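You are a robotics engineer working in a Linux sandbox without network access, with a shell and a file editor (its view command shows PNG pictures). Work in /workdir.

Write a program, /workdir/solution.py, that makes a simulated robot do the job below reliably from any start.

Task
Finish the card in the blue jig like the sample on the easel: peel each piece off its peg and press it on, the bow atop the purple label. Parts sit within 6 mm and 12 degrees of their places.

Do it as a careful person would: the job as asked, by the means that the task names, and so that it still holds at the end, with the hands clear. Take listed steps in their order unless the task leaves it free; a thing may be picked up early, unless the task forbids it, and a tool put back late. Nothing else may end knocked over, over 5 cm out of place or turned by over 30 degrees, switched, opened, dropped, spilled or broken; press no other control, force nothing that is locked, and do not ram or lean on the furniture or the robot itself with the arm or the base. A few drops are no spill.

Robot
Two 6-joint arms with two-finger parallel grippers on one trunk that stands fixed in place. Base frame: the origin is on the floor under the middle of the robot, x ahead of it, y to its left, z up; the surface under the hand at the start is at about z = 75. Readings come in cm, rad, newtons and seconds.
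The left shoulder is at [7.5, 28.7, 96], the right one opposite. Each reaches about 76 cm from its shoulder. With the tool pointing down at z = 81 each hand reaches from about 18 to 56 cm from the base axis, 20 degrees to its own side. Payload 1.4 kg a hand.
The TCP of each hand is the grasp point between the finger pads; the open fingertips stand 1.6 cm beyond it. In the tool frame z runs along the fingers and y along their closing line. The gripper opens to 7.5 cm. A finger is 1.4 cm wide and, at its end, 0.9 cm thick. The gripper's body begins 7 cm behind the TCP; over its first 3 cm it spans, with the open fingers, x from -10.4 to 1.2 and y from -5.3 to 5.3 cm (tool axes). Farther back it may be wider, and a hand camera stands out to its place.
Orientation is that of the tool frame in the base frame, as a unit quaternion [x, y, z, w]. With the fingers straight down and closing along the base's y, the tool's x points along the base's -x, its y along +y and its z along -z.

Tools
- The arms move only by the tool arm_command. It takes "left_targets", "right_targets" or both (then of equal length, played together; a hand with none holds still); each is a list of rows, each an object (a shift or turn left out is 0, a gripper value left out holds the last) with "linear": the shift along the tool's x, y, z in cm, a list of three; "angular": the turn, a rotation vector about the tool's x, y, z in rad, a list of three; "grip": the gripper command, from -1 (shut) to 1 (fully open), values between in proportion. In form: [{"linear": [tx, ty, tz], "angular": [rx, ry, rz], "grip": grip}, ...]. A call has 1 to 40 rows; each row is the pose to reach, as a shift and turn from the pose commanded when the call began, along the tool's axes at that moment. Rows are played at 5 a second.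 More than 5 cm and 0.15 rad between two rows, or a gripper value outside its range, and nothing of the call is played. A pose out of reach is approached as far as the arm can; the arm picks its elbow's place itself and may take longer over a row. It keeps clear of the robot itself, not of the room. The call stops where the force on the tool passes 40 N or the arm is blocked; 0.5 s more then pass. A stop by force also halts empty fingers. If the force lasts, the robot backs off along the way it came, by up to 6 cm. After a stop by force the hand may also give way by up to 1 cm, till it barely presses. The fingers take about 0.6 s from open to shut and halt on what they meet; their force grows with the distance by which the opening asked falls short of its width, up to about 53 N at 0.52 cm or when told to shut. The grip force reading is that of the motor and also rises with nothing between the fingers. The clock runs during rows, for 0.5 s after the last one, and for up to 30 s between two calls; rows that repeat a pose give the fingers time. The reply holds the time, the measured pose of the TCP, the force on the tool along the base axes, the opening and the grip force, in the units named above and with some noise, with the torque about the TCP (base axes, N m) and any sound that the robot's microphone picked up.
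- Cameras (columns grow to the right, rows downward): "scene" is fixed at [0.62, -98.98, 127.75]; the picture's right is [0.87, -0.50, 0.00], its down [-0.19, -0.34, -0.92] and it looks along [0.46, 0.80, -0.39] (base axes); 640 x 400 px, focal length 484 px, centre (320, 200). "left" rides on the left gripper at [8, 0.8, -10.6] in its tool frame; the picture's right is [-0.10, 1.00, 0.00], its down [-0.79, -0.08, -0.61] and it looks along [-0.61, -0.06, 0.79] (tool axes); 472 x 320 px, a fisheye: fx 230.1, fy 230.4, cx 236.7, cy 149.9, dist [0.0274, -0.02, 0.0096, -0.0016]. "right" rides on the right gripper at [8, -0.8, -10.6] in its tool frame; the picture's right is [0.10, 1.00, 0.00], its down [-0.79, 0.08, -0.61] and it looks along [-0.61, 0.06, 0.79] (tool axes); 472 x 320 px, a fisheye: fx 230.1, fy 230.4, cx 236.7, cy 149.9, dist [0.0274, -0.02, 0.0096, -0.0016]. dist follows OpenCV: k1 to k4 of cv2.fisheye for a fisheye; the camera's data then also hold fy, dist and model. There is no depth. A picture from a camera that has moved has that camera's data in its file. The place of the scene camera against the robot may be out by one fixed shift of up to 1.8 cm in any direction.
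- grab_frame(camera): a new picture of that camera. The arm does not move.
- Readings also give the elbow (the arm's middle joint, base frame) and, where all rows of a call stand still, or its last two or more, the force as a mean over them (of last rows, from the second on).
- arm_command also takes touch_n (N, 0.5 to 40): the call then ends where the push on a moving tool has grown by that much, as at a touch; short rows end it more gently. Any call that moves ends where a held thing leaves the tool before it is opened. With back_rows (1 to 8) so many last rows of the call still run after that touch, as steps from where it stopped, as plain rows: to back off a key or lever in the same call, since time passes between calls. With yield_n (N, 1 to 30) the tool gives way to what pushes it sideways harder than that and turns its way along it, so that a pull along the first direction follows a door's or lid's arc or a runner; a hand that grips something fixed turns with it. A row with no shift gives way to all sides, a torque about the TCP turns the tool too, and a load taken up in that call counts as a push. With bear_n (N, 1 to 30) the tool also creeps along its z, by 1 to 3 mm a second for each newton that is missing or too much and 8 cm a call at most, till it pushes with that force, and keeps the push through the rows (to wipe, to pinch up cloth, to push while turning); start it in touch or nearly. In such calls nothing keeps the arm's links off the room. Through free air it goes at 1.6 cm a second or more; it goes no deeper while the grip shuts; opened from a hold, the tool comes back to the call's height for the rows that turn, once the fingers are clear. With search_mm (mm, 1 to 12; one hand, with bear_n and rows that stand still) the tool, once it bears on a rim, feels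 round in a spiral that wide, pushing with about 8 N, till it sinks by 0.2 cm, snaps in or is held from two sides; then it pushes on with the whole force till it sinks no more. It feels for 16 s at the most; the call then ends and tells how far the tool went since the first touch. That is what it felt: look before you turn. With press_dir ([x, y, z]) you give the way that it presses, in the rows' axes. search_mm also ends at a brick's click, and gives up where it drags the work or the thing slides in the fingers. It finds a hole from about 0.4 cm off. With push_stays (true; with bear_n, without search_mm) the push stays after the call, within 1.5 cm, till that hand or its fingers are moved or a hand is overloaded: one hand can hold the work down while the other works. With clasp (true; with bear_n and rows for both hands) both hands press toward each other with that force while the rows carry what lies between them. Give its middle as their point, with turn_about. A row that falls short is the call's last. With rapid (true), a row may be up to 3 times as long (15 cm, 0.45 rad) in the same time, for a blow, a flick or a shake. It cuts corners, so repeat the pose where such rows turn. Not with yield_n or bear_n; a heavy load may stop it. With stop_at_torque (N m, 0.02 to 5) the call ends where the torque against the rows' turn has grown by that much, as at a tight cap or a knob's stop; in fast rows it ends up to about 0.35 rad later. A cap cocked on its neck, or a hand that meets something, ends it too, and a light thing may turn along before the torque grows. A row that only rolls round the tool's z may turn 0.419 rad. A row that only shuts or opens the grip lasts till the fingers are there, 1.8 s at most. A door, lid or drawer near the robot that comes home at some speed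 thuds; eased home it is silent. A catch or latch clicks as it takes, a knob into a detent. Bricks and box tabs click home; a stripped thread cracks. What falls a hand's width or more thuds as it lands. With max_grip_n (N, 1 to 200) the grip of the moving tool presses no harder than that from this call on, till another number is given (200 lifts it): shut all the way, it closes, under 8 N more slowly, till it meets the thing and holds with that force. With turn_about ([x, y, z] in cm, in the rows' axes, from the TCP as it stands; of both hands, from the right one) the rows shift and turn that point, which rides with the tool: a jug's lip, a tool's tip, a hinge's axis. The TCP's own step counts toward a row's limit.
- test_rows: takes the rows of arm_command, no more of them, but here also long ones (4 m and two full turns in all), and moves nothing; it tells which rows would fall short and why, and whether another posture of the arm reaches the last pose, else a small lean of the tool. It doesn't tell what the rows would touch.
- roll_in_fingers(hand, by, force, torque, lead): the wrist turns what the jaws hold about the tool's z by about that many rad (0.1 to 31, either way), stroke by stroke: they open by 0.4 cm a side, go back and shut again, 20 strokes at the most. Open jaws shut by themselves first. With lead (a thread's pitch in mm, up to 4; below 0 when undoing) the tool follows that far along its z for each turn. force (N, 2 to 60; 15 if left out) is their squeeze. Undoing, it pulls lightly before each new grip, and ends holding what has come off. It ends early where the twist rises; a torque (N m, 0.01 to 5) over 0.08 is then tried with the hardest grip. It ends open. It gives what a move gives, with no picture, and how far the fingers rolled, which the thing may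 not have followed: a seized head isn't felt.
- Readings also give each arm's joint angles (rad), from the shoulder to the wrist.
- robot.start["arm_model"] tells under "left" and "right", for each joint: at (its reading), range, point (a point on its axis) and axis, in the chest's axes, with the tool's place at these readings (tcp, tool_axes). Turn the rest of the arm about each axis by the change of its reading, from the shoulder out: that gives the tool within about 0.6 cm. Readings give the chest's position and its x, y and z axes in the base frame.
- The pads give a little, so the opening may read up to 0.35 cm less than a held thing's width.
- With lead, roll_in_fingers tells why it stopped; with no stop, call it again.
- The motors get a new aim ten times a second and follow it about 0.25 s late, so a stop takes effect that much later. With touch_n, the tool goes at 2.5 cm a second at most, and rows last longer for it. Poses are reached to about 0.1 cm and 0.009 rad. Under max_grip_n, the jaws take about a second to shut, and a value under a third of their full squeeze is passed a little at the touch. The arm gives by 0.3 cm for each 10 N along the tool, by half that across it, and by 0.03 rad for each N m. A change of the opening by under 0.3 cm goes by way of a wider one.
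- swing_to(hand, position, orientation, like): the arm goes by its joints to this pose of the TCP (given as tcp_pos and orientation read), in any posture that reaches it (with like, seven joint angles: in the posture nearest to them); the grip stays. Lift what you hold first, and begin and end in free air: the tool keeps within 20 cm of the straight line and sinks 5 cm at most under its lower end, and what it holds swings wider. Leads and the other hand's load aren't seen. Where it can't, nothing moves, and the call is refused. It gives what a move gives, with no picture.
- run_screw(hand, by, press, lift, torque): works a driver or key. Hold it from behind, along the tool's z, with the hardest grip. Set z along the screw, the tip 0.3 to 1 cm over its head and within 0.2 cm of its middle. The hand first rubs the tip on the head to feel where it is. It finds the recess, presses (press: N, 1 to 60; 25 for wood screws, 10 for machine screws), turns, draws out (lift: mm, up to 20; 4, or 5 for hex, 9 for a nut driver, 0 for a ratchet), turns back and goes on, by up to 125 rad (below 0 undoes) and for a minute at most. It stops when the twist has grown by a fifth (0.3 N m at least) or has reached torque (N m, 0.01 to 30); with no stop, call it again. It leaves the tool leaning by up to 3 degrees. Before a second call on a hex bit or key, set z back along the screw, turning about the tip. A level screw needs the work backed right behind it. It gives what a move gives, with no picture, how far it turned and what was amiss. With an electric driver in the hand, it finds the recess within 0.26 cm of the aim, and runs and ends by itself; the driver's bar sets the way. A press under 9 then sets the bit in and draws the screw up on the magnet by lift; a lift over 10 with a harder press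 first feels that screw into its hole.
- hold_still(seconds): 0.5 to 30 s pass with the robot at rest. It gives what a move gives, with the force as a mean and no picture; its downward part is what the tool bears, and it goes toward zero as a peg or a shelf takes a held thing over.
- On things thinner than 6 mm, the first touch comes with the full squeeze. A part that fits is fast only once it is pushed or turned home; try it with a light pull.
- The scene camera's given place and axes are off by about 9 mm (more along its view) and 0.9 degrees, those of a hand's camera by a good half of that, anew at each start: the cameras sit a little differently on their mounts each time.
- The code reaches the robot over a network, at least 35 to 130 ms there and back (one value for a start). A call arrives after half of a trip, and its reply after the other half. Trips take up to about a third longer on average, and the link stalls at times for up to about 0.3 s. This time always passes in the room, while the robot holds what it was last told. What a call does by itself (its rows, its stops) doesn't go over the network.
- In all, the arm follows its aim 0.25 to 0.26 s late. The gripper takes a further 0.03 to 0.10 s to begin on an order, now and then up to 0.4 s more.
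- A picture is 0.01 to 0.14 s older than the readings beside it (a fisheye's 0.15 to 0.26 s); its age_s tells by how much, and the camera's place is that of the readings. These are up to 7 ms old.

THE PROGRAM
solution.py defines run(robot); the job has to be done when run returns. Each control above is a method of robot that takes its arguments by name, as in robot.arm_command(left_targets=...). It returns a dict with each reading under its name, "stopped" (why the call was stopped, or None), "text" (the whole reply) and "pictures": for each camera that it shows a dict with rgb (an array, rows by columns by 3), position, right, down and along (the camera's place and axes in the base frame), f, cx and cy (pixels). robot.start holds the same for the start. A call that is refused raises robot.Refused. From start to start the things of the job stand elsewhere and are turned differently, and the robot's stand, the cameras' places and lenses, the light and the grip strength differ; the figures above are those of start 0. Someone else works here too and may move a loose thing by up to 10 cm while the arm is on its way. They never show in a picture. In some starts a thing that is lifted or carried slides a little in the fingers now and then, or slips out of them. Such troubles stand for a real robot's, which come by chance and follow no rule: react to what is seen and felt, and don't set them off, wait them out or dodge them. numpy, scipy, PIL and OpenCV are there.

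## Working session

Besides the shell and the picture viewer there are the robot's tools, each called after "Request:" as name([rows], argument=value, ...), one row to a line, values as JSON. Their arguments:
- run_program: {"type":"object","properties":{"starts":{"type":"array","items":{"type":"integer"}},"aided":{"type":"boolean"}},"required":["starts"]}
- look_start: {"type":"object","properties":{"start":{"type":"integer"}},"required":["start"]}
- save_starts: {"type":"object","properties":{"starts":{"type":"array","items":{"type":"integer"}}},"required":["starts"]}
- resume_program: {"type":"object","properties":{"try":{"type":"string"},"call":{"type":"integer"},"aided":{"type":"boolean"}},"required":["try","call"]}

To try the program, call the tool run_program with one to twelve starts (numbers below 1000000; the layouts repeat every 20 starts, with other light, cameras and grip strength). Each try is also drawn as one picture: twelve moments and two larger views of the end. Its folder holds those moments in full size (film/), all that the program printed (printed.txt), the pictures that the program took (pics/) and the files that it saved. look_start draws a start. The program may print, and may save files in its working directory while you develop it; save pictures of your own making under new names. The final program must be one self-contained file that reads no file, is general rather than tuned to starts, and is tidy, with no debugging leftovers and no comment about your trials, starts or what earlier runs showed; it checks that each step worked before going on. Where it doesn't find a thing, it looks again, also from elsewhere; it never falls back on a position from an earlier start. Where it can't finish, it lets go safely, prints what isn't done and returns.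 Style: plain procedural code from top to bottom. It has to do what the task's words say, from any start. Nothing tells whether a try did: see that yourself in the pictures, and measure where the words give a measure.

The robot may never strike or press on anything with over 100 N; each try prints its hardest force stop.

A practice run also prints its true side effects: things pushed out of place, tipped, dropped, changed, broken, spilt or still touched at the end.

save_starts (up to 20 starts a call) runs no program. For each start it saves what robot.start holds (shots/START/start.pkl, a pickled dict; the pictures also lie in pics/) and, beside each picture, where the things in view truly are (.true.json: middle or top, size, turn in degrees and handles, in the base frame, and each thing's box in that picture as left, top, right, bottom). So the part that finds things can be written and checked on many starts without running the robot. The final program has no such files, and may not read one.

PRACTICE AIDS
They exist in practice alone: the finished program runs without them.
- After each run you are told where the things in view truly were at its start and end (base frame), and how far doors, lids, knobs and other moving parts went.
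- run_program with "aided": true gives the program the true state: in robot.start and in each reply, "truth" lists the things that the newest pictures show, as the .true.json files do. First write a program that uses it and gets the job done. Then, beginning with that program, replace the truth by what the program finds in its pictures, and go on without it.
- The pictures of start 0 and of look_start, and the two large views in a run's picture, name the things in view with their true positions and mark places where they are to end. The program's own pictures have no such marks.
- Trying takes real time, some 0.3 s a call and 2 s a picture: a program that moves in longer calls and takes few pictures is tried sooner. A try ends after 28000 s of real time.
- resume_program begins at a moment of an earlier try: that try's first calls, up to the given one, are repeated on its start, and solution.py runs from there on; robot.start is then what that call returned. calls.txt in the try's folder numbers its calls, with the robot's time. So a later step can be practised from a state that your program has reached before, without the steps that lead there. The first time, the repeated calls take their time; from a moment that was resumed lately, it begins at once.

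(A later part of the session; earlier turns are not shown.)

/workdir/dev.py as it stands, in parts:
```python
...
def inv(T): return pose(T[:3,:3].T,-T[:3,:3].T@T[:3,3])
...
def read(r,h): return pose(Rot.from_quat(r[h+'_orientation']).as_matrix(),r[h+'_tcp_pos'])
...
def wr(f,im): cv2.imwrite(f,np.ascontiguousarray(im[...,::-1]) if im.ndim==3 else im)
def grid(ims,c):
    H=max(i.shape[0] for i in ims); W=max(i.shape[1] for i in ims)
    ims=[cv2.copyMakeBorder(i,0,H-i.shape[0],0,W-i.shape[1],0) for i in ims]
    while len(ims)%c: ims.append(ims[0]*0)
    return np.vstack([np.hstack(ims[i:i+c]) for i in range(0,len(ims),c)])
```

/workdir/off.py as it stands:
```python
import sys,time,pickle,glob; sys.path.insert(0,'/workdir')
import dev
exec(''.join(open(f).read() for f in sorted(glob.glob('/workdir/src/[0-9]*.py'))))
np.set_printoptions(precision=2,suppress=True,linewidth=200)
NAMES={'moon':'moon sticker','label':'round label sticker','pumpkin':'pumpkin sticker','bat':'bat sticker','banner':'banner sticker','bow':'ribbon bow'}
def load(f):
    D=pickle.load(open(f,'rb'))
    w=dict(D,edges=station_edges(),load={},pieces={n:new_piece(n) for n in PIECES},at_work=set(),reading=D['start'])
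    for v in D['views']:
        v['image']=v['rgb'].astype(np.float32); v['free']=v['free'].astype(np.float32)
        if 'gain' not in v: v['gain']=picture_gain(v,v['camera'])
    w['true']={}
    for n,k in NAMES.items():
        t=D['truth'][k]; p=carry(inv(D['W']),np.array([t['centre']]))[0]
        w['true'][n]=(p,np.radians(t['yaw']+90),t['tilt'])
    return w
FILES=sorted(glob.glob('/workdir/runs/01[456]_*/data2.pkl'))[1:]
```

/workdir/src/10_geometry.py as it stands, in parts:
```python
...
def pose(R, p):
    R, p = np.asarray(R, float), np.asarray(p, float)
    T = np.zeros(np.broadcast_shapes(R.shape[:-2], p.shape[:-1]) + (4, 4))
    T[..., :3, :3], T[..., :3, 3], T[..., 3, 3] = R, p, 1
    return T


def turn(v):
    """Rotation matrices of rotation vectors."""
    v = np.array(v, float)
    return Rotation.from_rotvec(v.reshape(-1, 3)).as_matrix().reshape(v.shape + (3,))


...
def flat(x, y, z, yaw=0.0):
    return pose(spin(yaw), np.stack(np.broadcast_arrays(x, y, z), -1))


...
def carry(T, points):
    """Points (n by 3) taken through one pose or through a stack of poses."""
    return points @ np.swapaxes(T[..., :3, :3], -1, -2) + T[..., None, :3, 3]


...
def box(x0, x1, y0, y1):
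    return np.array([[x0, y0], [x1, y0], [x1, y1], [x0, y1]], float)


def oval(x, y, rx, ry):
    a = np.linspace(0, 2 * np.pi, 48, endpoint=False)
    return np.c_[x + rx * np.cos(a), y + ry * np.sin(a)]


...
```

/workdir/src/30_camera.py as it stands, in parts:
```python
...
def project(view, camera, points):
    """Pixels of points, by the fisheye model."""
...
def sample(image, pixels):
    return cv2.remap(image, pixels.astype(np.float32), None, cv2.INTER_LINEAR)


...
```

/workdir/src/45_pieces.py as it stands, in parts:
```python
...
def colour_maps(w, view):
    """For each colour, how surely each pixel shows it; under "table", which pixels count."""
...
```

View /workdir/v/e.png

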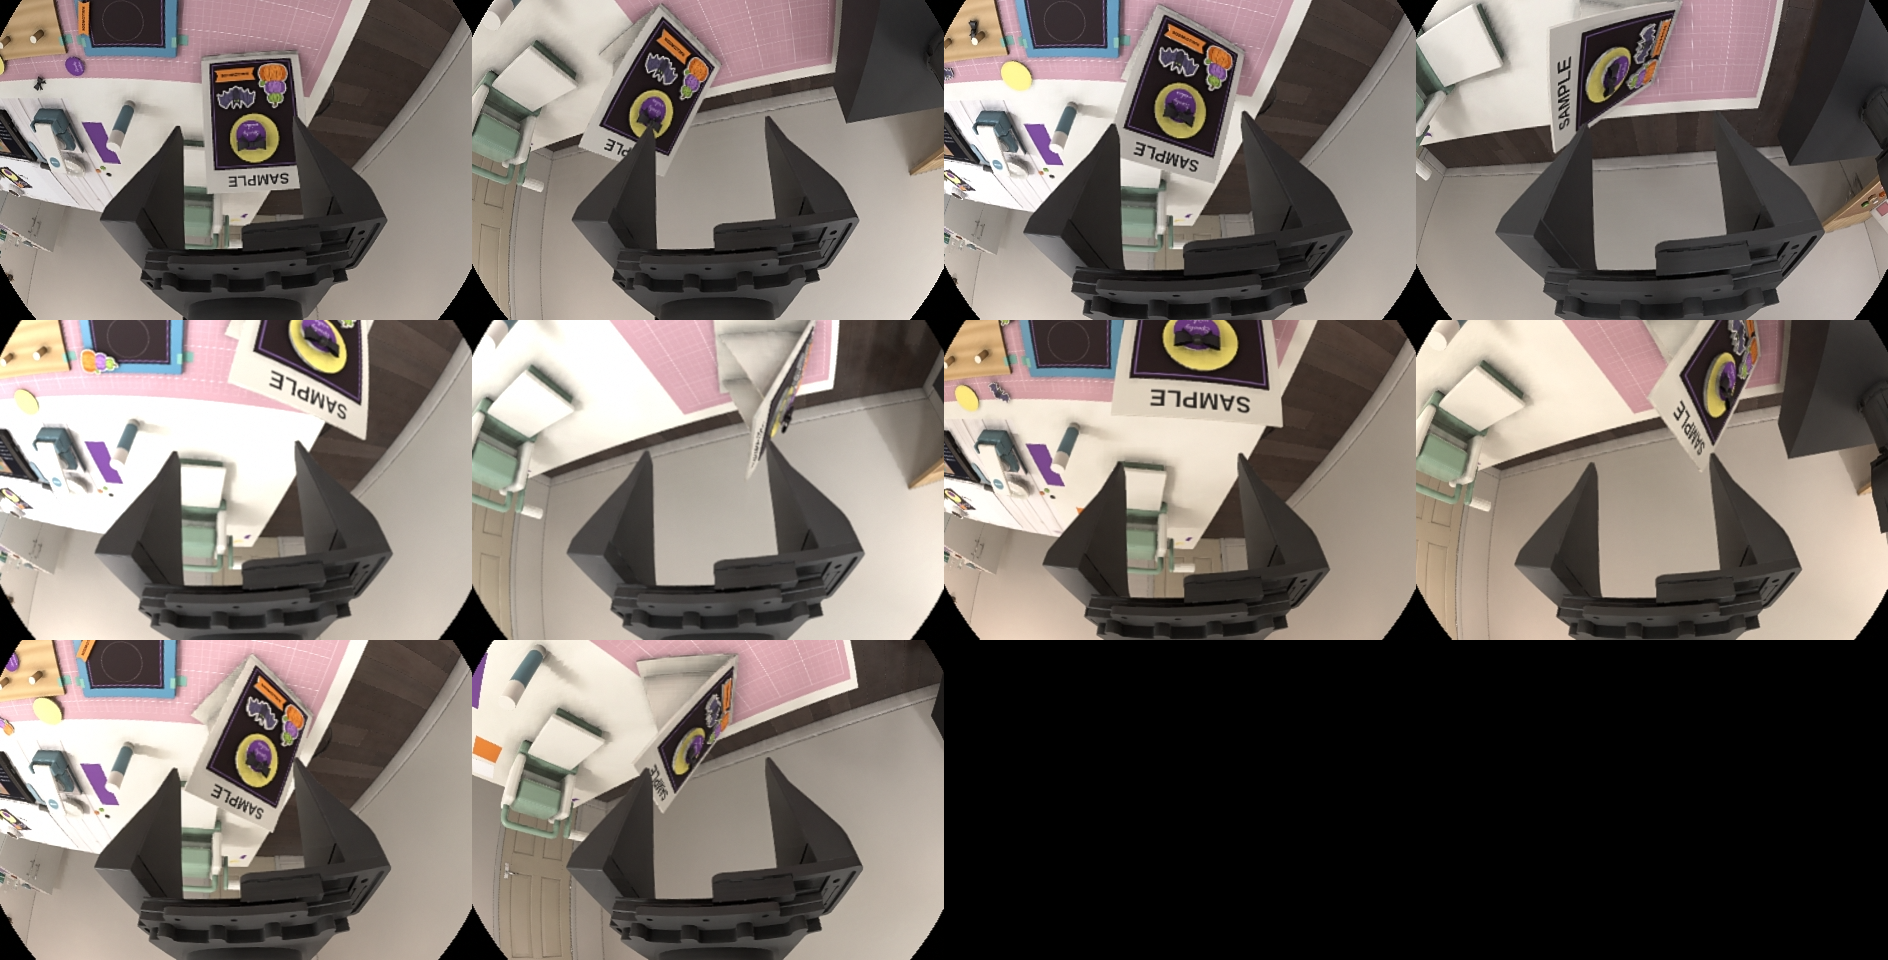

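```bash
cd /workdir && python -c "
import numpy as np; print(np.load('easelL.npy').round(2))" && cat > /tmp/a.py <<'E'
exec(open('/workdir/off.py').read())
SAMPLE=pose(turn([0.956,0,0]),[0,-1.32,6.28])
def easel_score(w,views,poses):
    marks={"yellow":oval(0.16,3.19,2.6,2.6)[::4],"orange":np.r_[oval(2.04,-4.84,1.8,0.5)[::6],oval(-2.66,-4.7,1.1,0.7)[::6]],
      "dark":oval(0,0,9,12).clip([-4.4,-6.3],[4.4,6.3])[::2]}
    score=0
    for colour,points in marks.items():
        points=carry(poses@SAMPLE,np.c_[points,np.full(len(points),0.0 if colour=='dark' else 0.4)])
        seen,shown=0,0
        for view in views:
            pixels=project(view,view['camera'],points)
            seen+=sample(cv2.GaussianBlur(colour_maps(w,view)[colour],(0,0),2)*view['free'],pixels).sum(1); shown+=sample(view['free'],pixels).sum(1)
        score+=seen/(shown+2)/len(marks)
    return score
ims=[]
for f in sorted(glob.glob('/workdir/runs/020_*/easel.pkl')):
    w=load(f); t=w['truth']['sample easel']; p=carry(inv(w['W']),np.array([t['centre']]))[0]
    for views in (w['views'][:1],w['views']):
        t0=time.time()
        best=np.array([-18,5,-0.1])
        for step,n in ((1,(7,13,9)),(0.3,(4,4,4))):
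            G=best+step*np.stack(np.meshgrid(*[np.arange(-k,k+1) for k in n]),-1).reshape(-1,3)*[1,1,0.08]
            s=easel_score(w,views,flat(G[:,0],G[:,1],0,G[:,2])); best=G[s.argmax()]
        print(f[14:26],best*[1,1,57.3],'%.2f'%s.max(),'true',p[:2],t['yaw']+90,'%.1f'%(time.time()-t0))
    E=flat(best[0],best[1],0,best[2])
    for v in views:
        im=cv2.resize(v['rgb'],None,fx=2,fy=2,interpolation=cv2.INTER_CUBIC)
        for T,b in ((E@SAMPLE,(-5.44,5.44,-7.05,7.05)),(E@SAMPLE,(-6.5,6.5,-7.7,10.5)),(E,(-6.5,6.5,-6.1,6.1))):
            c=box(*b); P=(c[:,None]+np.linspace(0,1,12)[:,None]*(np.roll(c,-1,0)-c)[:,None]).reshape(-1,2)
            px=project(v,v['camera'],carry(T,np.c_[P,0*P[:,0]]))*2+.5
            cv2.polylines(im,[px.round().astype(np.int32)],True,(0,255,0),1)
        ims.append(im[:420,150:800])
dev.wr('/workdir/v/e.png',dev.grid(ims,3))
E
python /tmp/a.py
```

```text
[[ 1.   -0.    0.01 -0.01]
 [ 0.01  0.58 -0.82 -1.32]
 [-0.    0.82  0.58 -1.22]
 [ 0.    0.    0.    1.  ]]
020_start0/e [-18.    13.    11.23] 0.66 true [-18.   12.7] 14.0 0.2
020_start0/e [-18.3   12.7   13.98] 0.68 true [-18.   12.7] 14.0 0.3
020_start14/ [-15.7    8.7  -20.86] 0.60 true [-15.3   8.7] -21.0 0.2
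020_start14/ [-15.7    8.7  -20.86] 0.55 true [-15.3   8.7] -21.0 0.3
020_start16/ [-22.7  -4.3  -9.4] 0.28 true [-19.7  -1.8] -15.0 0.2
020_start16/ [-20.1  -2.3 -14.9] 0.23 true [-19.7  -1.8] -15.0 0.2
020_start17/ [-14.7   -1.7    4.35] 0.47 true [-14.8  -1.6] 4.0 0.2
020_start17/ [-15.    -2.     3.44] 0.48 true [-14.8  -1.6] 4.0 0.2
020_start5/e [-18.3    9.7  -33.23] 0.46 true [-17.9   9.8] -34.0 0.2
020_start5/e [-18.6   10.   -33.69] 0.43 true [-17.9   9.8] -34.0 0.2
```

View /workdir/v/e.png

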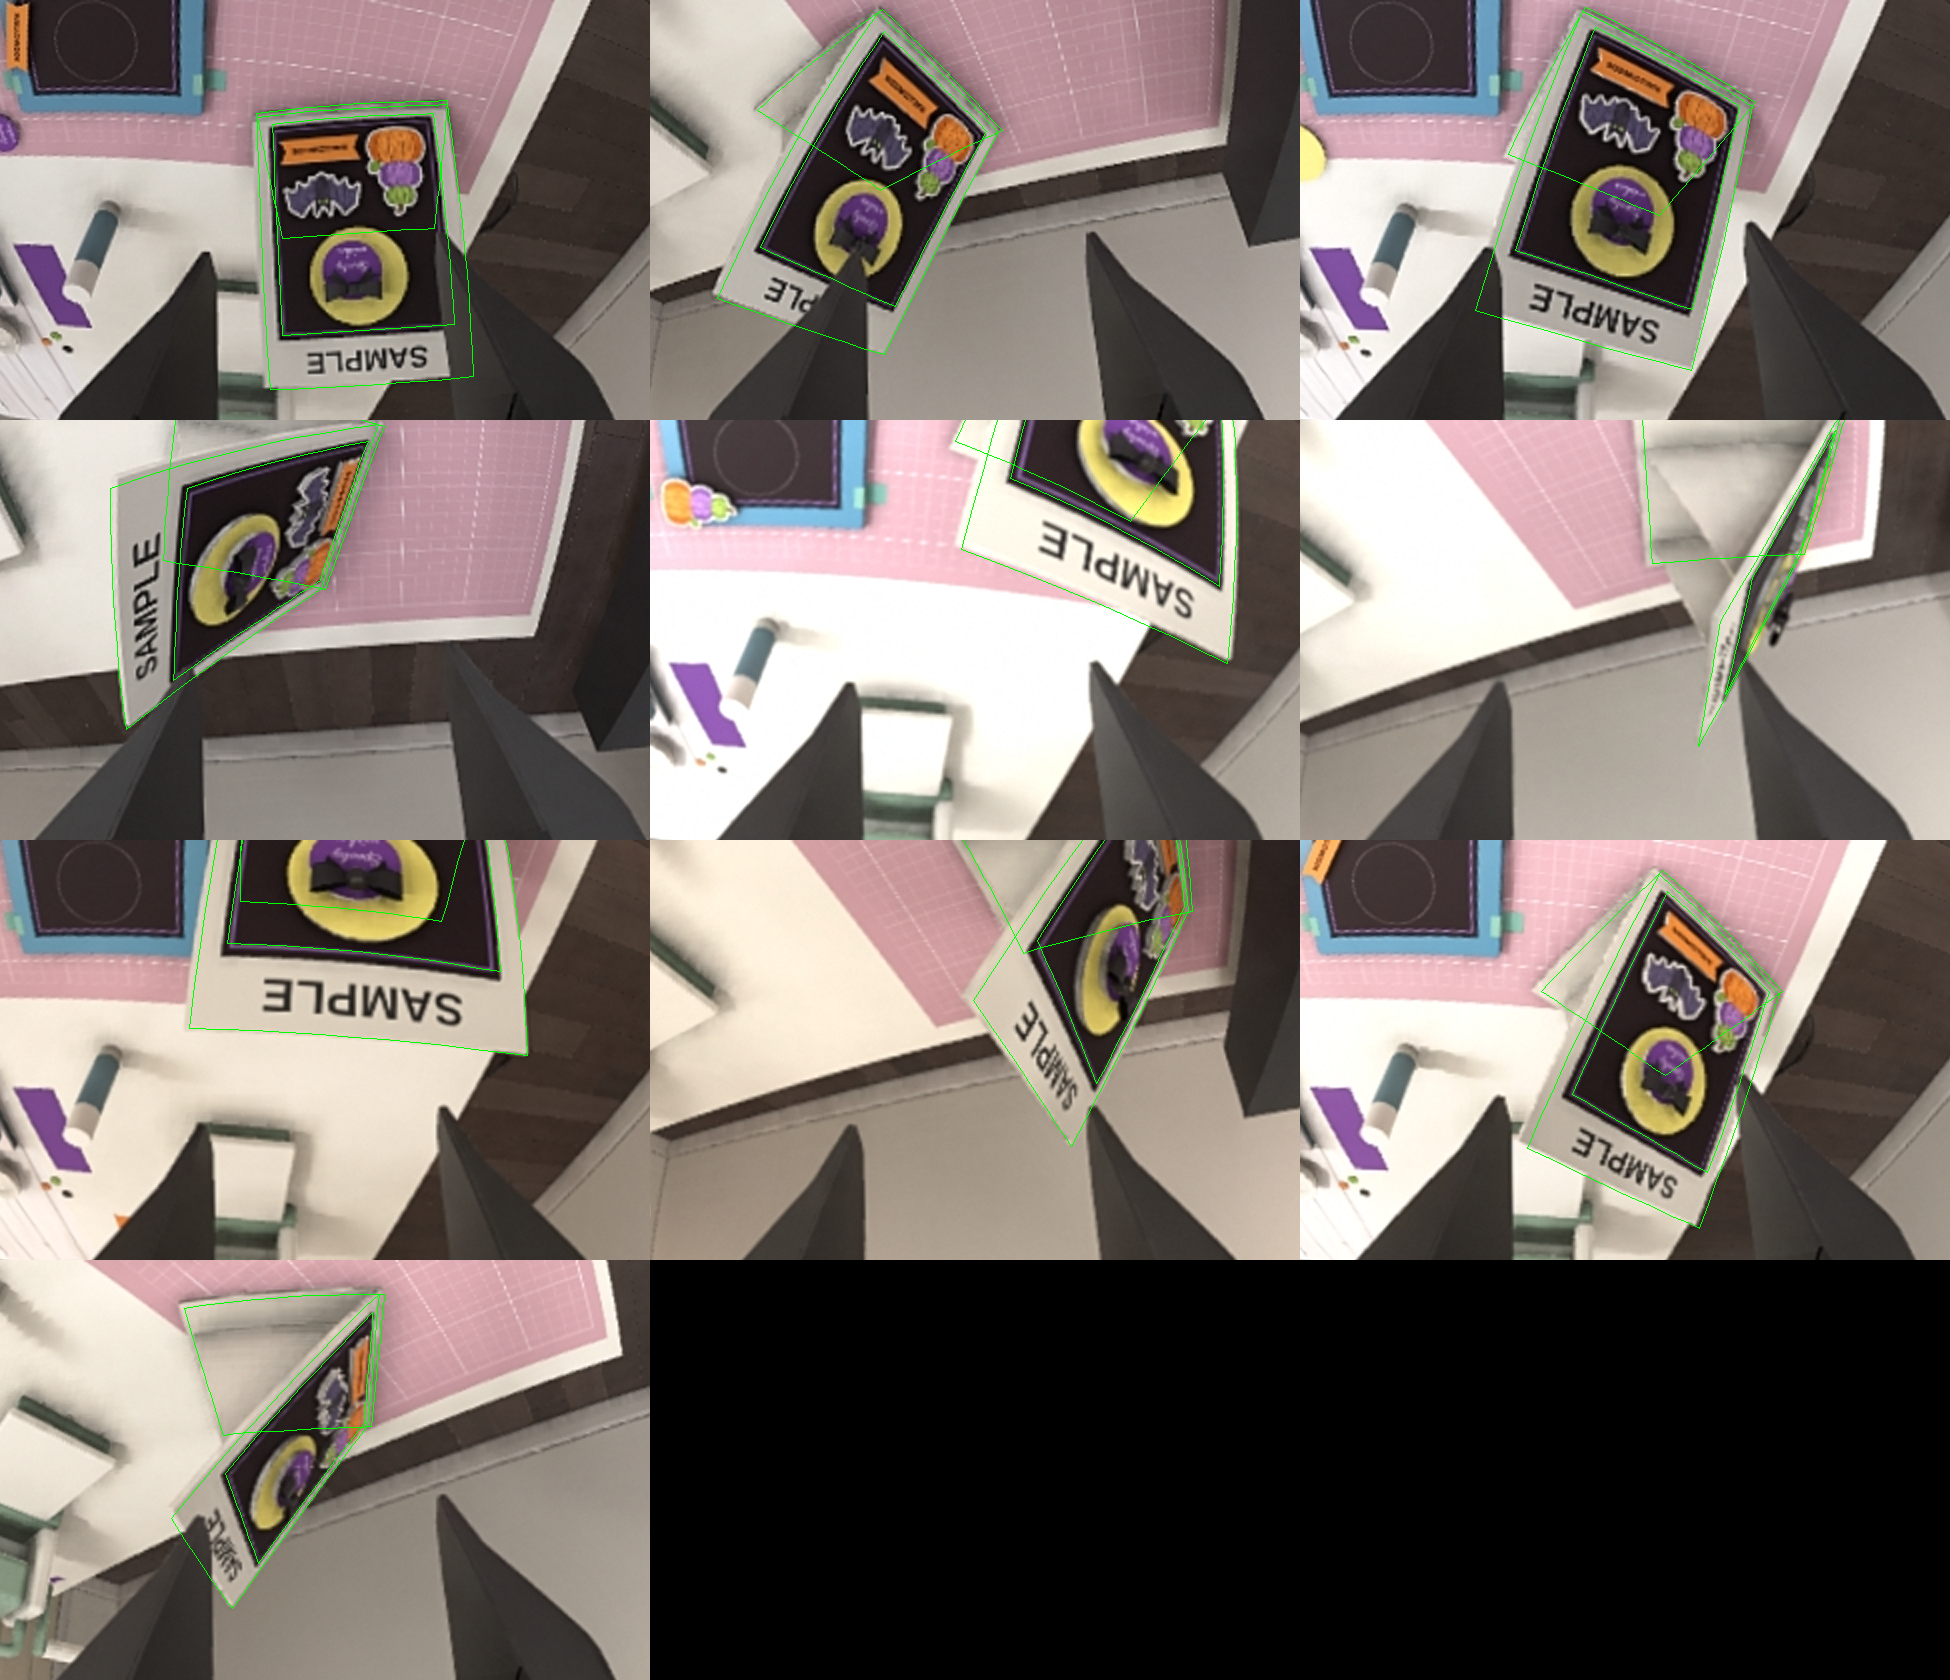

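```bash
cd /workdir && grep -n '^[A-Z]' runs/019_start2/log.txt | cut -c1-170; awk '/^GRASP bat/&&!s{s=1} s&&c<75{print;c++}' runs/019_start2/log.txt | cut -c1-190
```

```text
5:STATION (36.51 26.15 74.61 y-90 t0) [460, 348, 425, 450, 533, 379]
6:SEARCH ['pumpkin', 'banner', 'bat', 'moon', 'label', 'bow']
24:MEASURE pumpkin try 1 True (27.10 0.87 1.00 y106 t0) true(27.1 0.9 0.8 y106 t0) miss 30.03 106 #28
25:GRASP pumpkin ready True left cost 0.9 final 1 fall 0.00 w 5.8/7.1 gr 1 lean 0 (27.08 0.87 0.65 y-74 t0)
46:PICK pumpkin FAILED #46
51:MEASURE pumpkin try 2 True (30.99 -1.61 1.00 y31 t0) true(31.0 -1.6 0.8 y31 t0) miss 33.69 31 #52
52:GRASP pumpkin ready True left cost 0.5 final 1 fall 0.00 w 5.8/7.1 gr 1 lean 0 (30.98 -1.59 0.60 y-149 t0)
70:PICK pumpkin ok #66
86:PUT pumpkin ok (-2.74 -3.10 1.24 y0 t0) #77
93:MEASURE pumpkin try 3 True (-2.76 -3.11 1.20 y1 t0) true(-2.7 -3.1 1.0 y1 t0) miss 0.11 1 #85
106:PRESS pumpkin True #97
111:MEASURE banner try 1 True (35.57 -8.49 0.40 y-80 t0) true(35.6 -8.5 0.2 y-80 t0) miss 33.74 80 #103
112:GRASP banner ready True left cost 0.7 final 1 fall 0.00 w 1.6/2.9 gr 1 lean 0 (35.57 -8.49 0.00 y-80 t0)
127:PICK banner FAILED #115
132:MEASURE banner try 2 True (35.55 -8.47 0.40 y-80 t0) true(35.6 -8.5 0.2 y-80 t0) miss 33.71 80 #121
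133:GRASP banner ready True left cost 1.8 final 1 fall 0.00 w 1.6/2.9 gr 1 lean 0 (35.55 -8.47 0.00 y100 t0)
149:PICK banner FAILED #134
155:MEASURE banner try 3 True (35.56 -8.49 0.40 y-80 t0) true(35.6 -8.5 0.2 y-80 t0) miss 33.73 80 #141
156:GRASP banner ready True left cost 2.0 final 1 fall 0.40 w 5.0/6.3 gr 1 lean 0 (35.56 -8.49 0.00 y-170 t0)
175:PICK banner FAILED #157
180:MEASURE banner try 4 True (35.55 -8.47 0.40 y-80 t0) true(35.6 -8.5 0.2 y-80 t0) miss 33.72 80 #163
181:GRASP banner ready True left cost 2.1 final 1 fall 0.00 w 1.6/2.9 gr 1 lean -14 (35.81 -9.98 0.16 y-80 t15)
196:PICK banner FAILED #175
201:MEASURE banner try 5 True (35.57 -8.48 0.40 y-80 t0) true(35.6 -8.5 0.2 y-80 t0) miss 33.74 80 #181
202:GRASP banner ready True left cost 2.1 final 1 fall 0.00 w 1.6/2.9 gr 1 lean 14 (35.31 -6.98 0.16 y-80 t15)
223:PICK banner ok #198
238:PUT banner ok (1.96 -4.81 1.38 y0 t0) #208
245:MEASURE banner try 6 True (1.88 -4.69 1.20 y0 t0) true(1.9 -4.7 1.0 y0 t0) miss 0.22 0 #216
257:PRESS banner True #227
262:MEASURE bat try 1 True (9.89 -5.97 0.84 y-54 t13) true(9.9 -6.0 0.7 y-54 t15) miss 8.85 55 #233
263:GRASP bat ready True left cost 2.2 final 1 fall 0.38 w 4.8/6.1 gr 1 lean 0 (9.90 -6.02 0.46 y-144 t7)
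282:PICK bat ok #248
298:PUT bat ok (2.05 -1.81 1.20 y0 t0) #259
305:MEASURE bat try 2 True (2.00 -1.95 1.07 y-2 t8) true(2.0 -2.0 1.0 y-2 t0) miss 0.15 9 #267
306:GRASP bat ready True None
311:MEASURE bat try 3 True (2.00 -1.94 1.04 y-2 t8) true(2.0 -2.0 1.0 y-2 t0) miss 0.17 8 #273
312:GRASP bat ready True None
317:MEASURE bat try 4 True (1.99 -1.95 1.05 y-2 t7) true(2.0 -2.0 1.0 y-2 t0) miss 0.16 8 #279
318:GRASP bat ready True None
323:MEASURE bat try 5 True (2.00 -1.93 1.03 y-2 t8) true(2.0 -2.0 1.0 y-2 t0) miss 0.18 8 #285
324:GRASP bat ready True None
329:MEASURE bat try 6 True (2.00 -1.95 1.07 y-2 t8) true(2.0 -2.0 1.0 y-2 t0) miss 0.15 8 #291
341:PRESS bat True #302
346:MEASURE moon try 1 True (6.85 8.30 1.13 y1 t1) true(6.9 8.3 1.0 y2 t0) miss 8.42 1 #308
347:GRASP moon ready True left cost 0.6 final 1 fall 0.00 w 5.9/7.2 gr 1 lean 0 (6.86 8.30 0.76 y-179 t1)
365:PICK moon ok #322
380:PUT moon ok (0.10 3.28 1.29 y111 t0) #332
383:SEARCH ['label']
395:MEASURE moon try 2 True (0.17 3.32 1.20 y-1 t0) true(0.2 3.3 1.0 y98 t0) miss 0.13 0 #346
407:PRESS moon True #357
412:MEASURE label try 1 True (28.99 -8.62 0.82 y32 t16) true(29.0 -8.6 0.7 y33 t15) miss 30.69 36 #363
413:GRASP label ready True left cost 1.1 final 1 fall 0.15 w 3.6/4.9 gr 1 lean 0 (28.99 -8.51 0.43 y-116 t8)
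431:PICK label ok #377
446:PUT label ok (0.48 2.93 1.87 y0 t0) #387
453:MEASURE label try 2 True (0.39 2.92 1.40 y1 t2) true(0.4 2.9 1.4 y0 t0) miss 0.26 2 #395
465:PRESS label True #406
470:MEASURE bow try 1 True (15.49 -6.83 0.88 y111 t0) true(15.5 -6.8 1.0 y112 t0) miss 18.37 111 #412
471:GRASP bow ready True left cost 0.3 final 1 fall 0.00 w 2.0/3.3 gr 1 lean 0 (15.49 -6.83 0.60 y-69 t0)
492:PICK bow ok #429
507:PUT bow ok (0.48 3.87 1.96 y0 t0) #439
514:MEASURE bow try 2 True (0.46 3.93 1.74 y0 t0) true(0.6 3.9 2.0 y0 t0) miss 0.20 0 #447
526:PRESS bow True #458
537:CHECK pumpkin True (-2.80 -3.14 1.20 y1 t0) true(-2.8 -3.1 1.0 y1 t0)
538:CHECK banner True (1.85 -4.71 1.24 y-0 t0) true(1.9 -4.6 1.0 y0 t0)
539:CHECK bat True (2.01 -1.96 1.10 y-2 t8) true(2.0 -1.9 1.0 y-2 t0)
540:CHECK moon True (0.16 3.29 1.16 y-0 t0) true(0.2 3.4 1.0 y98 t0)
541:CHECK label True (0.39 2.88 1.44 y1 t2) true(0.4 3.0 1.4 y0 t0)
542:CHECK bow True (0.48 3.95 1.75 y-0 t0) true(0.5 4.0 2.0 y0 t0)
544:END calls 465 t 850.1 real 643
GRASP bat ready True left cost 2.2 final 1 fall 0.38 w 4.8/6.1 gr 1 lean 0 (9.90 -6.02 0.46 y-144 t7)
    #234 l n11 [1.64 1.03 2.23] -> (9.85 -5.98 3.73 y-144 t7) F [-3  1  1] gap 7.46 0.0  
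    #235 l n2 [] max_g=200 -> (9.84 -5.90 3.76 y-143 t7) F [-3  1  0] gap 6.1 0.0  
   look #237 l agree 178/89 (10.02 -5.86 3.81 y-144 t6) rest [-0.03 -0.32 -0.15  0.02 -0.16  0.06]
   fit bat (9.91 -5.98 0.85 y-54 t13) [1.] [0.92]
    #238 l n5 [0.14 0.16 1.85] -> (9.92 -6.09 2.00 y-144 t7) F [0 0 2] gap 6.1 0.0  
   look #240 l agree 158/83 (9.88 -6.06 1.99 y-144 t7) rest [ 0.03 -0.26 -0.04  0.05 -0.12  0.05]
   fit bat (9.92 -5.98 0.85 y-54 t13) [1.] [0.89]
    #241 l n3 [-0.06  0.1   0.72] -> (9.92 -6.17 1.11 y-144 t7) F [0 0 1] gap 6.1 0.0  
    #242 l n2 [-0.07  0.09 -0.07] -> (9.93 -5.92 1.16 y-144 t7) F [-1 -1 -1] gap 6.1 0.2  
  hover (9.93 -6.04 0.47 y-144 t7) (9.92 -5.98 0.85 y-54 t13) true(9.9 -6.0 0.7 y-54 t15)
    #243 l n9 [-0.02  0.17  1.19] touch=4 -> (9.98 -5.96 1.07 y-144 t7) F [ 0  0 -2] gap 6.1 0.0 stopped in row 2 (left hand): the force  ["stopped in row 2 (left hand): the force on the too
    #244 l n9 [-0.02  0.16  1.1 ] touch=8 -> (9.98 -5.97 0.47 y-144 t7) F [-1  0  2] gap 6.1 0.1 stopped in row 8 (left hand): the force  ["stopped in row 8 (left hand): the force on the too
  touch 0.00
    #245 l n2 [] max_g=18 -> (9.95 -6.05 0.44 y-143 t7) F [0 0 0] gap 4.68 15.0  
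    #246 l n7 [ 0.04 -0.33 -2.18] -> (9.93 -5.95 2.53 y-143 t7) F [ 3 -2 -2] gap 4.68 14.4  
   look #248 l agree 181/94 (9.97 -5.96 2.51 y-143 t7) rest [ 0.04 -0.26 -0.02  0.04 -0.15  0.03]
   fit bat (9.88 -5.99 2.91 y-54 t13) [0.9] [0.81]
  held (-0.02 0.01 -0.42 y-90 t11) -> (0.09 -0.03 -0.40 y-89 t11) gap 4.68 at (9.88 -5.99 2.91 y-54 t13) true(9.9 -6.0 2.7 y-54 t13)
PICK bat ok #248
  put to (2.04 -1.89 1.20 y0 t0) fall 0.42
    #249 l n17 [ 4.42  7.23 -1.9 ] -> (2.05 -1.88 3.24 y-90 t11) F [-4  0  1] gap 4.68 14.4  
   look #251 l agree 333/172 (2.19 -1.70 3.31 y-90 t11) rest [-0.48 -0.45 -0.05  0.18 -0.18  0.08]
   fit bat (2.19 -1.67 3.71 y1 t1) [0.9] [0.84]
  held (0.09 -0.03 -0.40 y-89 t11) -> (0.05 0.00 -0.40 y-91 t11) gap 4.68 at (2.19 -1.67 3.71 y1 t1) true(2.2 -1.8 3.6 y0 t1)
    #252 l n4 [-0.04  0.15  1.11] -> (2.12 -1.88 2.33 y-91 t11) F [1 0 1] gap 4.68 14.9  
   look #254 l agree 291/158 (2.03 -1.94 2.29 y-90 t11) rest [-0.47 -0.41  0.19  0.18 -0.11  0.07]
   fit bat (2.04 -1.91 2.70 y1 t0) [0.91] [0.85]
  held (0.05 0.00 -0.40 y-91 t11) -> (0.04 -0.01 -0.40 y-91 t11) gap 4.68 at (2.04 -1.91 2.70 y1 t0) true(2.1 -2.1 2.6 y-1 t1)
    #255 l n3 [-0.15  0.01  0.51] -> (1.99 -1.87 1.79 y-91 t12) F [0 0 1] gap 4.68 14.6  
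    #256 l n8 [-0.22  0.01  0.91] touch=4 -> (1.98 -1.90 1.59 y-91 t12) F [ 0  0 -1] gap 4.68 14.1 stopped in row 3 (left hand): the force  ["stopped in row 3 (left hand): the force on the t
    #257 l n6 [-0.17  0.01  0.7 ] touch=8 -> (1.97 -1.91 1.03 y-91 t11) F [0 1 4] gap 4.68 14.6  
  touch -0.18
    #258 l n2 [ 0.08 -0.   -0.34] -> (1.95 -1.84 1.15 y-91 t11) F [-2  1  1] gap 4.68 14.8  
    #259 l n2 [] max_g=200 -> (2.04 -1.84 1.21 y-91 t11) F [-1  0  1] gap 5.46 0.0  
PUT bat ok (2.05 -1.81 1.20 y0 t0) #259
    #260 l n7 [ 0.76 -0.06 -3.11] -> (1.99 -1.90 4.34 y-91 t12) F [ 0  0 -1] gap 5.46 0.0  
    #261 l n2 [] max_g=200 -> (1.97 -1.91 4.38 y-91 t11) F [ 3 -1 -1] gap 7.45 0.1  
    #262 l n7 [-4.28 -0.62 -2.04] -> (2.92 2.46 5.40 y-90 t15) F [-4  1  1] gap 7.45 0.1  
   look #264 l agree 315/168 (2.95 2.46 5.42 y-90 t15) rest [-0.33 -0.45  0.18  0.1  -0.09  0.06]
    #265 l n11 [ 3.56 -0.37  0.02] -> (3.04 -0.30 6.63 y-90 t14) F [ 3  0 -1] gap 7.45 0.1  
   look #267 l agree 322/183 (3.05 -0.43 6.72 y-89 t15) rest [-0.25 -0.07  0.03 -0.11 -0.01  0.09]
MEASURE bat try 2 True (2.00 -1.95 1.07 y-2 t8) true(2.0 -2.0 1.0 y-2 t0) miss 0.15 9 #267
GRASP bat ready True None
    #268 l n11 [-3.08  0.25  1.83] -> (3.04 2.35 5.31 y-90 t15) F [-4  0  1] gap 7.45 0.2  
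   look #270 l agree 317/169 (3.20 2.41 5.37 y-90 t14) rest [-0.26 -0.42 -0.08  0.05 -0.15  0.06]
    #271 l n11 [ 3.53 -0.16  0.04] -> (2.87 -0.40 6.49 y-90 t14) F [ 3 -1 -1] gap 7.45 0.1  
   look #273 l agree 318/183 (2.93 -0.46 6.58 y-90 t15) rest [-0.3  -0.15  0.01 -0.05 -0.06  0.1 ]
MEASURE bat try 3 True (2.00 -1.94 1.04 y-2 t8) true(2.0 -2.0 1.0 y-2 t0) miss 0.17 8 #273
GRASP bat ready True None
    #274 l n11 [-3.2   0.12  1.73] -> (3.06 2.60 5.26 y-90 t15) F [-5  0  1] gap 7.45 0.0  
   look #276 l agree 316/167 (3.23 2.67 5.33 y-90 t14) rest [-0.32 -0.45 -0.02  0.05 -0.17  0.07]
    #277 l n11 [ 3.75 -0.16  0.11] -> (2.91 -0.53 6.50 y-90 t15) F [ 4  0 -1] gap 7.45 0.2  
   look #279 l agree 315/183 (2.89 -0.55 6.61 y-90 t15) rest [-0.29 -0.07  0.15 -0.07  0.01  0.11]
MEASURE bat try 4 True (1.99 -1.95 1.05 y-2 t7) true(2.0 -2.0 1.0 y-2 t0) miss 0.16 8 #279
GRASP bat ready True None
    #280 l n11 [-3.25  0.17  1.76] -> (2.97 2.49 5.26 y-90 t15) F [-5  0  0] gap 7.45 0.0  
   look #282 l agree 319/167 (3.18 2.57 5.33 y-90 t14) rest [-0.29 -0.46 -0.13  0.07 -0.2   0.08]
    #283 l n11 [ 3.63 -0.24  0.08] -> (2.98 -0.45 6.45 y-90 t15) F [2 1 0] gap 7.45 0.0  
   look #285 l agree 313/183 (2.99 -0.52 6.56 y-90 t15) rest [-0.24 -0.02 -0.05 -0.1  -0.05  0.06]
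MEASURE bat try 5 True (2.00 -1.93 1.03 y-2 t8) true(2.0 -2.0 1.0 y-2 t0) miss 0.18 8 #285
GRASP bat ready True None
    #286 l n11 [-3.19  0.19  1.77] -> (3.05 2.47 5.13 y-90 t15) F [-4  1  1] gap 7.45 0.0  
   look #288 l agree 312/165 (3.23 2.51 5.21 y-90 t14) rest [-0.34 -0.4  -0.11  0.04 -0.18  0.08]
    #289 l n11 [ 3.66 -0.16 -0.07] -> (3.01 -0.37 6.61 y-90 t15) F [ 3  0 -1] gap 7.45 0.1  
   look #291 l agree 318/183 (2.96 -0.47 6.67 y-90 t15) rest [-0.2   0.02  0.05 -0.09  0.04  0.06]
MEASURE bat try 6 True (2.00 -1.95 1.07 y-2 t8) true(2.0 -2.0 1.0 y-2 t0) miss 0.15 8 #291
    #292 l n6 [1.84 0.77 2.55] -> (1.85 -2.06 3.60 y-89 t0) F [-4  0  1] gap 7.45 0.1  
   look #294 l agree 329/181 (2.02 -1.96 3.64 y-90 t0) rest [-0.24 -0.25 -0.12  0.03 -0.13  0.09]
    #295 l n2 [] max_g=10 -> (2.08 -1.93 3.63 y-90 t0) F [0 0 0] gap 0.01 39.3  
    #296 l n4 [-0.04  0.07  1.56] -> (1.98 -1.81 2.09 y-90 t0) F [-1  0  1] gap 0.01 39.1  
    #297 l n2 [ 0.12 -0.03  0.43] -> (2.02 -2.05 1.67 y-90 t0) F [0 1 2] gap 0.01 38.9  
    #298 l n9 [-0.05 -0.01  1.1 ] touch=4 -> (1.95 -2.04 1.44 y-90 t0) F [ 3 -1  0] gap 0.01 39.2 stopped in row 3 (left hand): the force  ["stopped in row 3 (left hand): the force on the to
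    #299 l n7 [-0.04 -0.    0.88] touch=8 -> (2.01 -2.01 1.22 y-90 t0) F [2 0 2] gap 0.01 39.2 stopped in row 4 (left hand): the force  ["stopped in row 4 (left hand): the force on the tool 
  touch 0.15
```

```bash
cd /workdir && cat sub.py && sed -n '/^MEASURE pumpkin try 3/,/^PRESS pumpkin/p' runs/019_start2/log.txt | cut -c1-260; sed -n '/^MEASURE bow try 2/,/^PRESS bow/p' runs/019_start2/log.txt | cut -c1-260; ls runs/019_start2; tail -5 runs/019_start2/calls.txt | cut -c1-200
```

```text
def sub(f,a,b):
    s=open(f).read(); assert s.count(a)==1,(f,a,s.count(a)); open(f,'w').write(s.replace(a,b))
def cut(f,a,b,new):
    s=open(f).read(); assert s.count(a)==1,(f,a,s.count(a)); i=s.index(a); j=s.index(b,i+len(a)) if b else len(s); open(f,'w').write(s[:i]+new+s[j:])
MEASURE pumpkin try 3 True (-2.76 -3.11 1.20 y1 t0) true(-2.7 -3.1 1.0 y1 t0) miss 0.11 1 #85
    #86 l n19 [2.32 0.71 2.7 ] -> (-2.61 -3.08 3.67 y-90 t0) F [-2  0  2] gap 7.51 0.1  
   look #88 l agree 345/188 (-2.38 -3.09 3.75 y-91 t1) rest [-0.33 -0.29 -0.18  0.   -0.2   0.08]
    #89 l n2 [] max_g=10 -> (-2.45 -3.09 3.71 y-91 t1) F [0 0 0] gap 0.04 0.0  
    #90 l n4 [-0.    0.3   1.49] -> (-2.70 -3.02 2.37 y-90 t0) F [0 0 2] gap 0.04 0.1  
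    #91 l n2 [0.07 0.05 0.57] -> (-2.85 -3.10 1.72 y-90 t0) F [0 0 1] gap 0.04 0.1  
    #92 l n2 [ 0.   -0.09 -0.08] -> (-2.79 -3.10 1.72 y-90 t0) F [-1  0  0] gap 0.04 0.1  
    #93 l n8 [-0.03 -0.01  1.01] touch=4 -> (-2.85 -3.02 1.66 y-90 t0) F [-3 -2  1] gap 0.04 0.0 stopped in row 3 (left hand): the force  ["stopped in row 3 (left hand): the force on the tool changed by as much as was asked; the commanded pose now lies on the 
    #94 l n8 [-0.03 -0.01  0.95] touch=8 -> (-2.86 -3.16 1.18 y-90 t0) F [-3  0  1] gap 0.04 0.1 stopped in row 7 (left hand): the force  ["stopped in row 7 (left hand): the force on the tool changed by as much as was asked; the commanded pose now lies on the 
  touch -0.02
    #95 l n20 [] bear_=15 -> (-2.87 -3.16 1.09 y-90 t1) F [ 2 -1 17] gap 0.04 0.2  
    #96 l n7 [ 0.14 -0.01 -3.19] -> (-2.83 -3.17 3.56 y-90 t0) F [ 0  1 -3] gap 0.04 0.0  
    #97 l n2 [] max_g=200 -> (-2.86 -3.14 3.69 y-90 t0) F [1 0 0] gap 7.47 0.0  
PRESS pumpkin True #97
MEASURE bow try 2 True (0.46 3.93 1.74 y0 t0) true(0.6 3.9 2.0 y0 t0) miss 0.20 0 #447
    #448 l n19 [2.09 0.56 1.92] -> (0.65 4.08 4.97 y-90 t0) F [-1  0  0] gap 7.49 0.0  
   look #450 l agree 283/146 (0.83 4.02 5.06 y-90 t1) rest [-0.31 -0.06 -0.13 -0.07 -0.18  0.09]
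    #451 l n2 [] max_g=10 -> (0.82 3.99 4.99 y-90 t1) F [0 0 0] gap 0.0 0.1  
    #452 l n4 [0.02 0.35 1.74] -> (0.45 3.87 3.16 y-90 t0) F [0 0 2] gap 0.0 0.0  
    #453 l n2 [-0.07 -0.01  0.31] -> (0.53 3.91 2.84 y-90 t0) F [-3  0  1] gap 0.0 0.1  
    #454 l n9 [-0.04 -0.    1.09] touch=4 -> (0.52 3.90 2.45 y-90 t0) F [0 0 1] gap 0.0 0.0 stopped in row 6 (left hand): the force  ["stopped in row 6 (left hand): the force on the tool changed by as much as was asked; the commanded pose now lies on the row's
    #455 l n6 [-0.02 -0.    0.69] touch=8 -> (0.52 3.86 2.43 y-90 t0) F [ 2 -1  2] gap 0.0 0.1 stopped in row 4 (left hand): the force  ["stopped in row 4 (left hand): the force on the tool changed by as much as was asked; the commanded pose now lies on the ro
  touch 0.18
    #456 l n20 [] bear_=15 -> (0.44 3.83 2.22 y-90 t0) F [ 0  0 17] gap 0.0 0.4  
    #457 l n7 [ 0.13  0.   -3.21] -> (0.45 3.89 4.58 y-90 t0) F [-2  0 -1] gap 0.0 0.1  
    #458 l n2 [] max_g=200 -> (0.51 3.93 4.71 y-90 t0) F [ 0  0 -1] gap 7.47 0.2  
PRESS bow True #458
calls.txt
film
film.png
log.txt
pics
printed.txt
solution.py
views.pkl
461 836.8 s grab_frame
462 842.2 s arm_command
463 843.3 s hold_still
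464 843.4 s grab_frame
465 850.1 s arm_command
```

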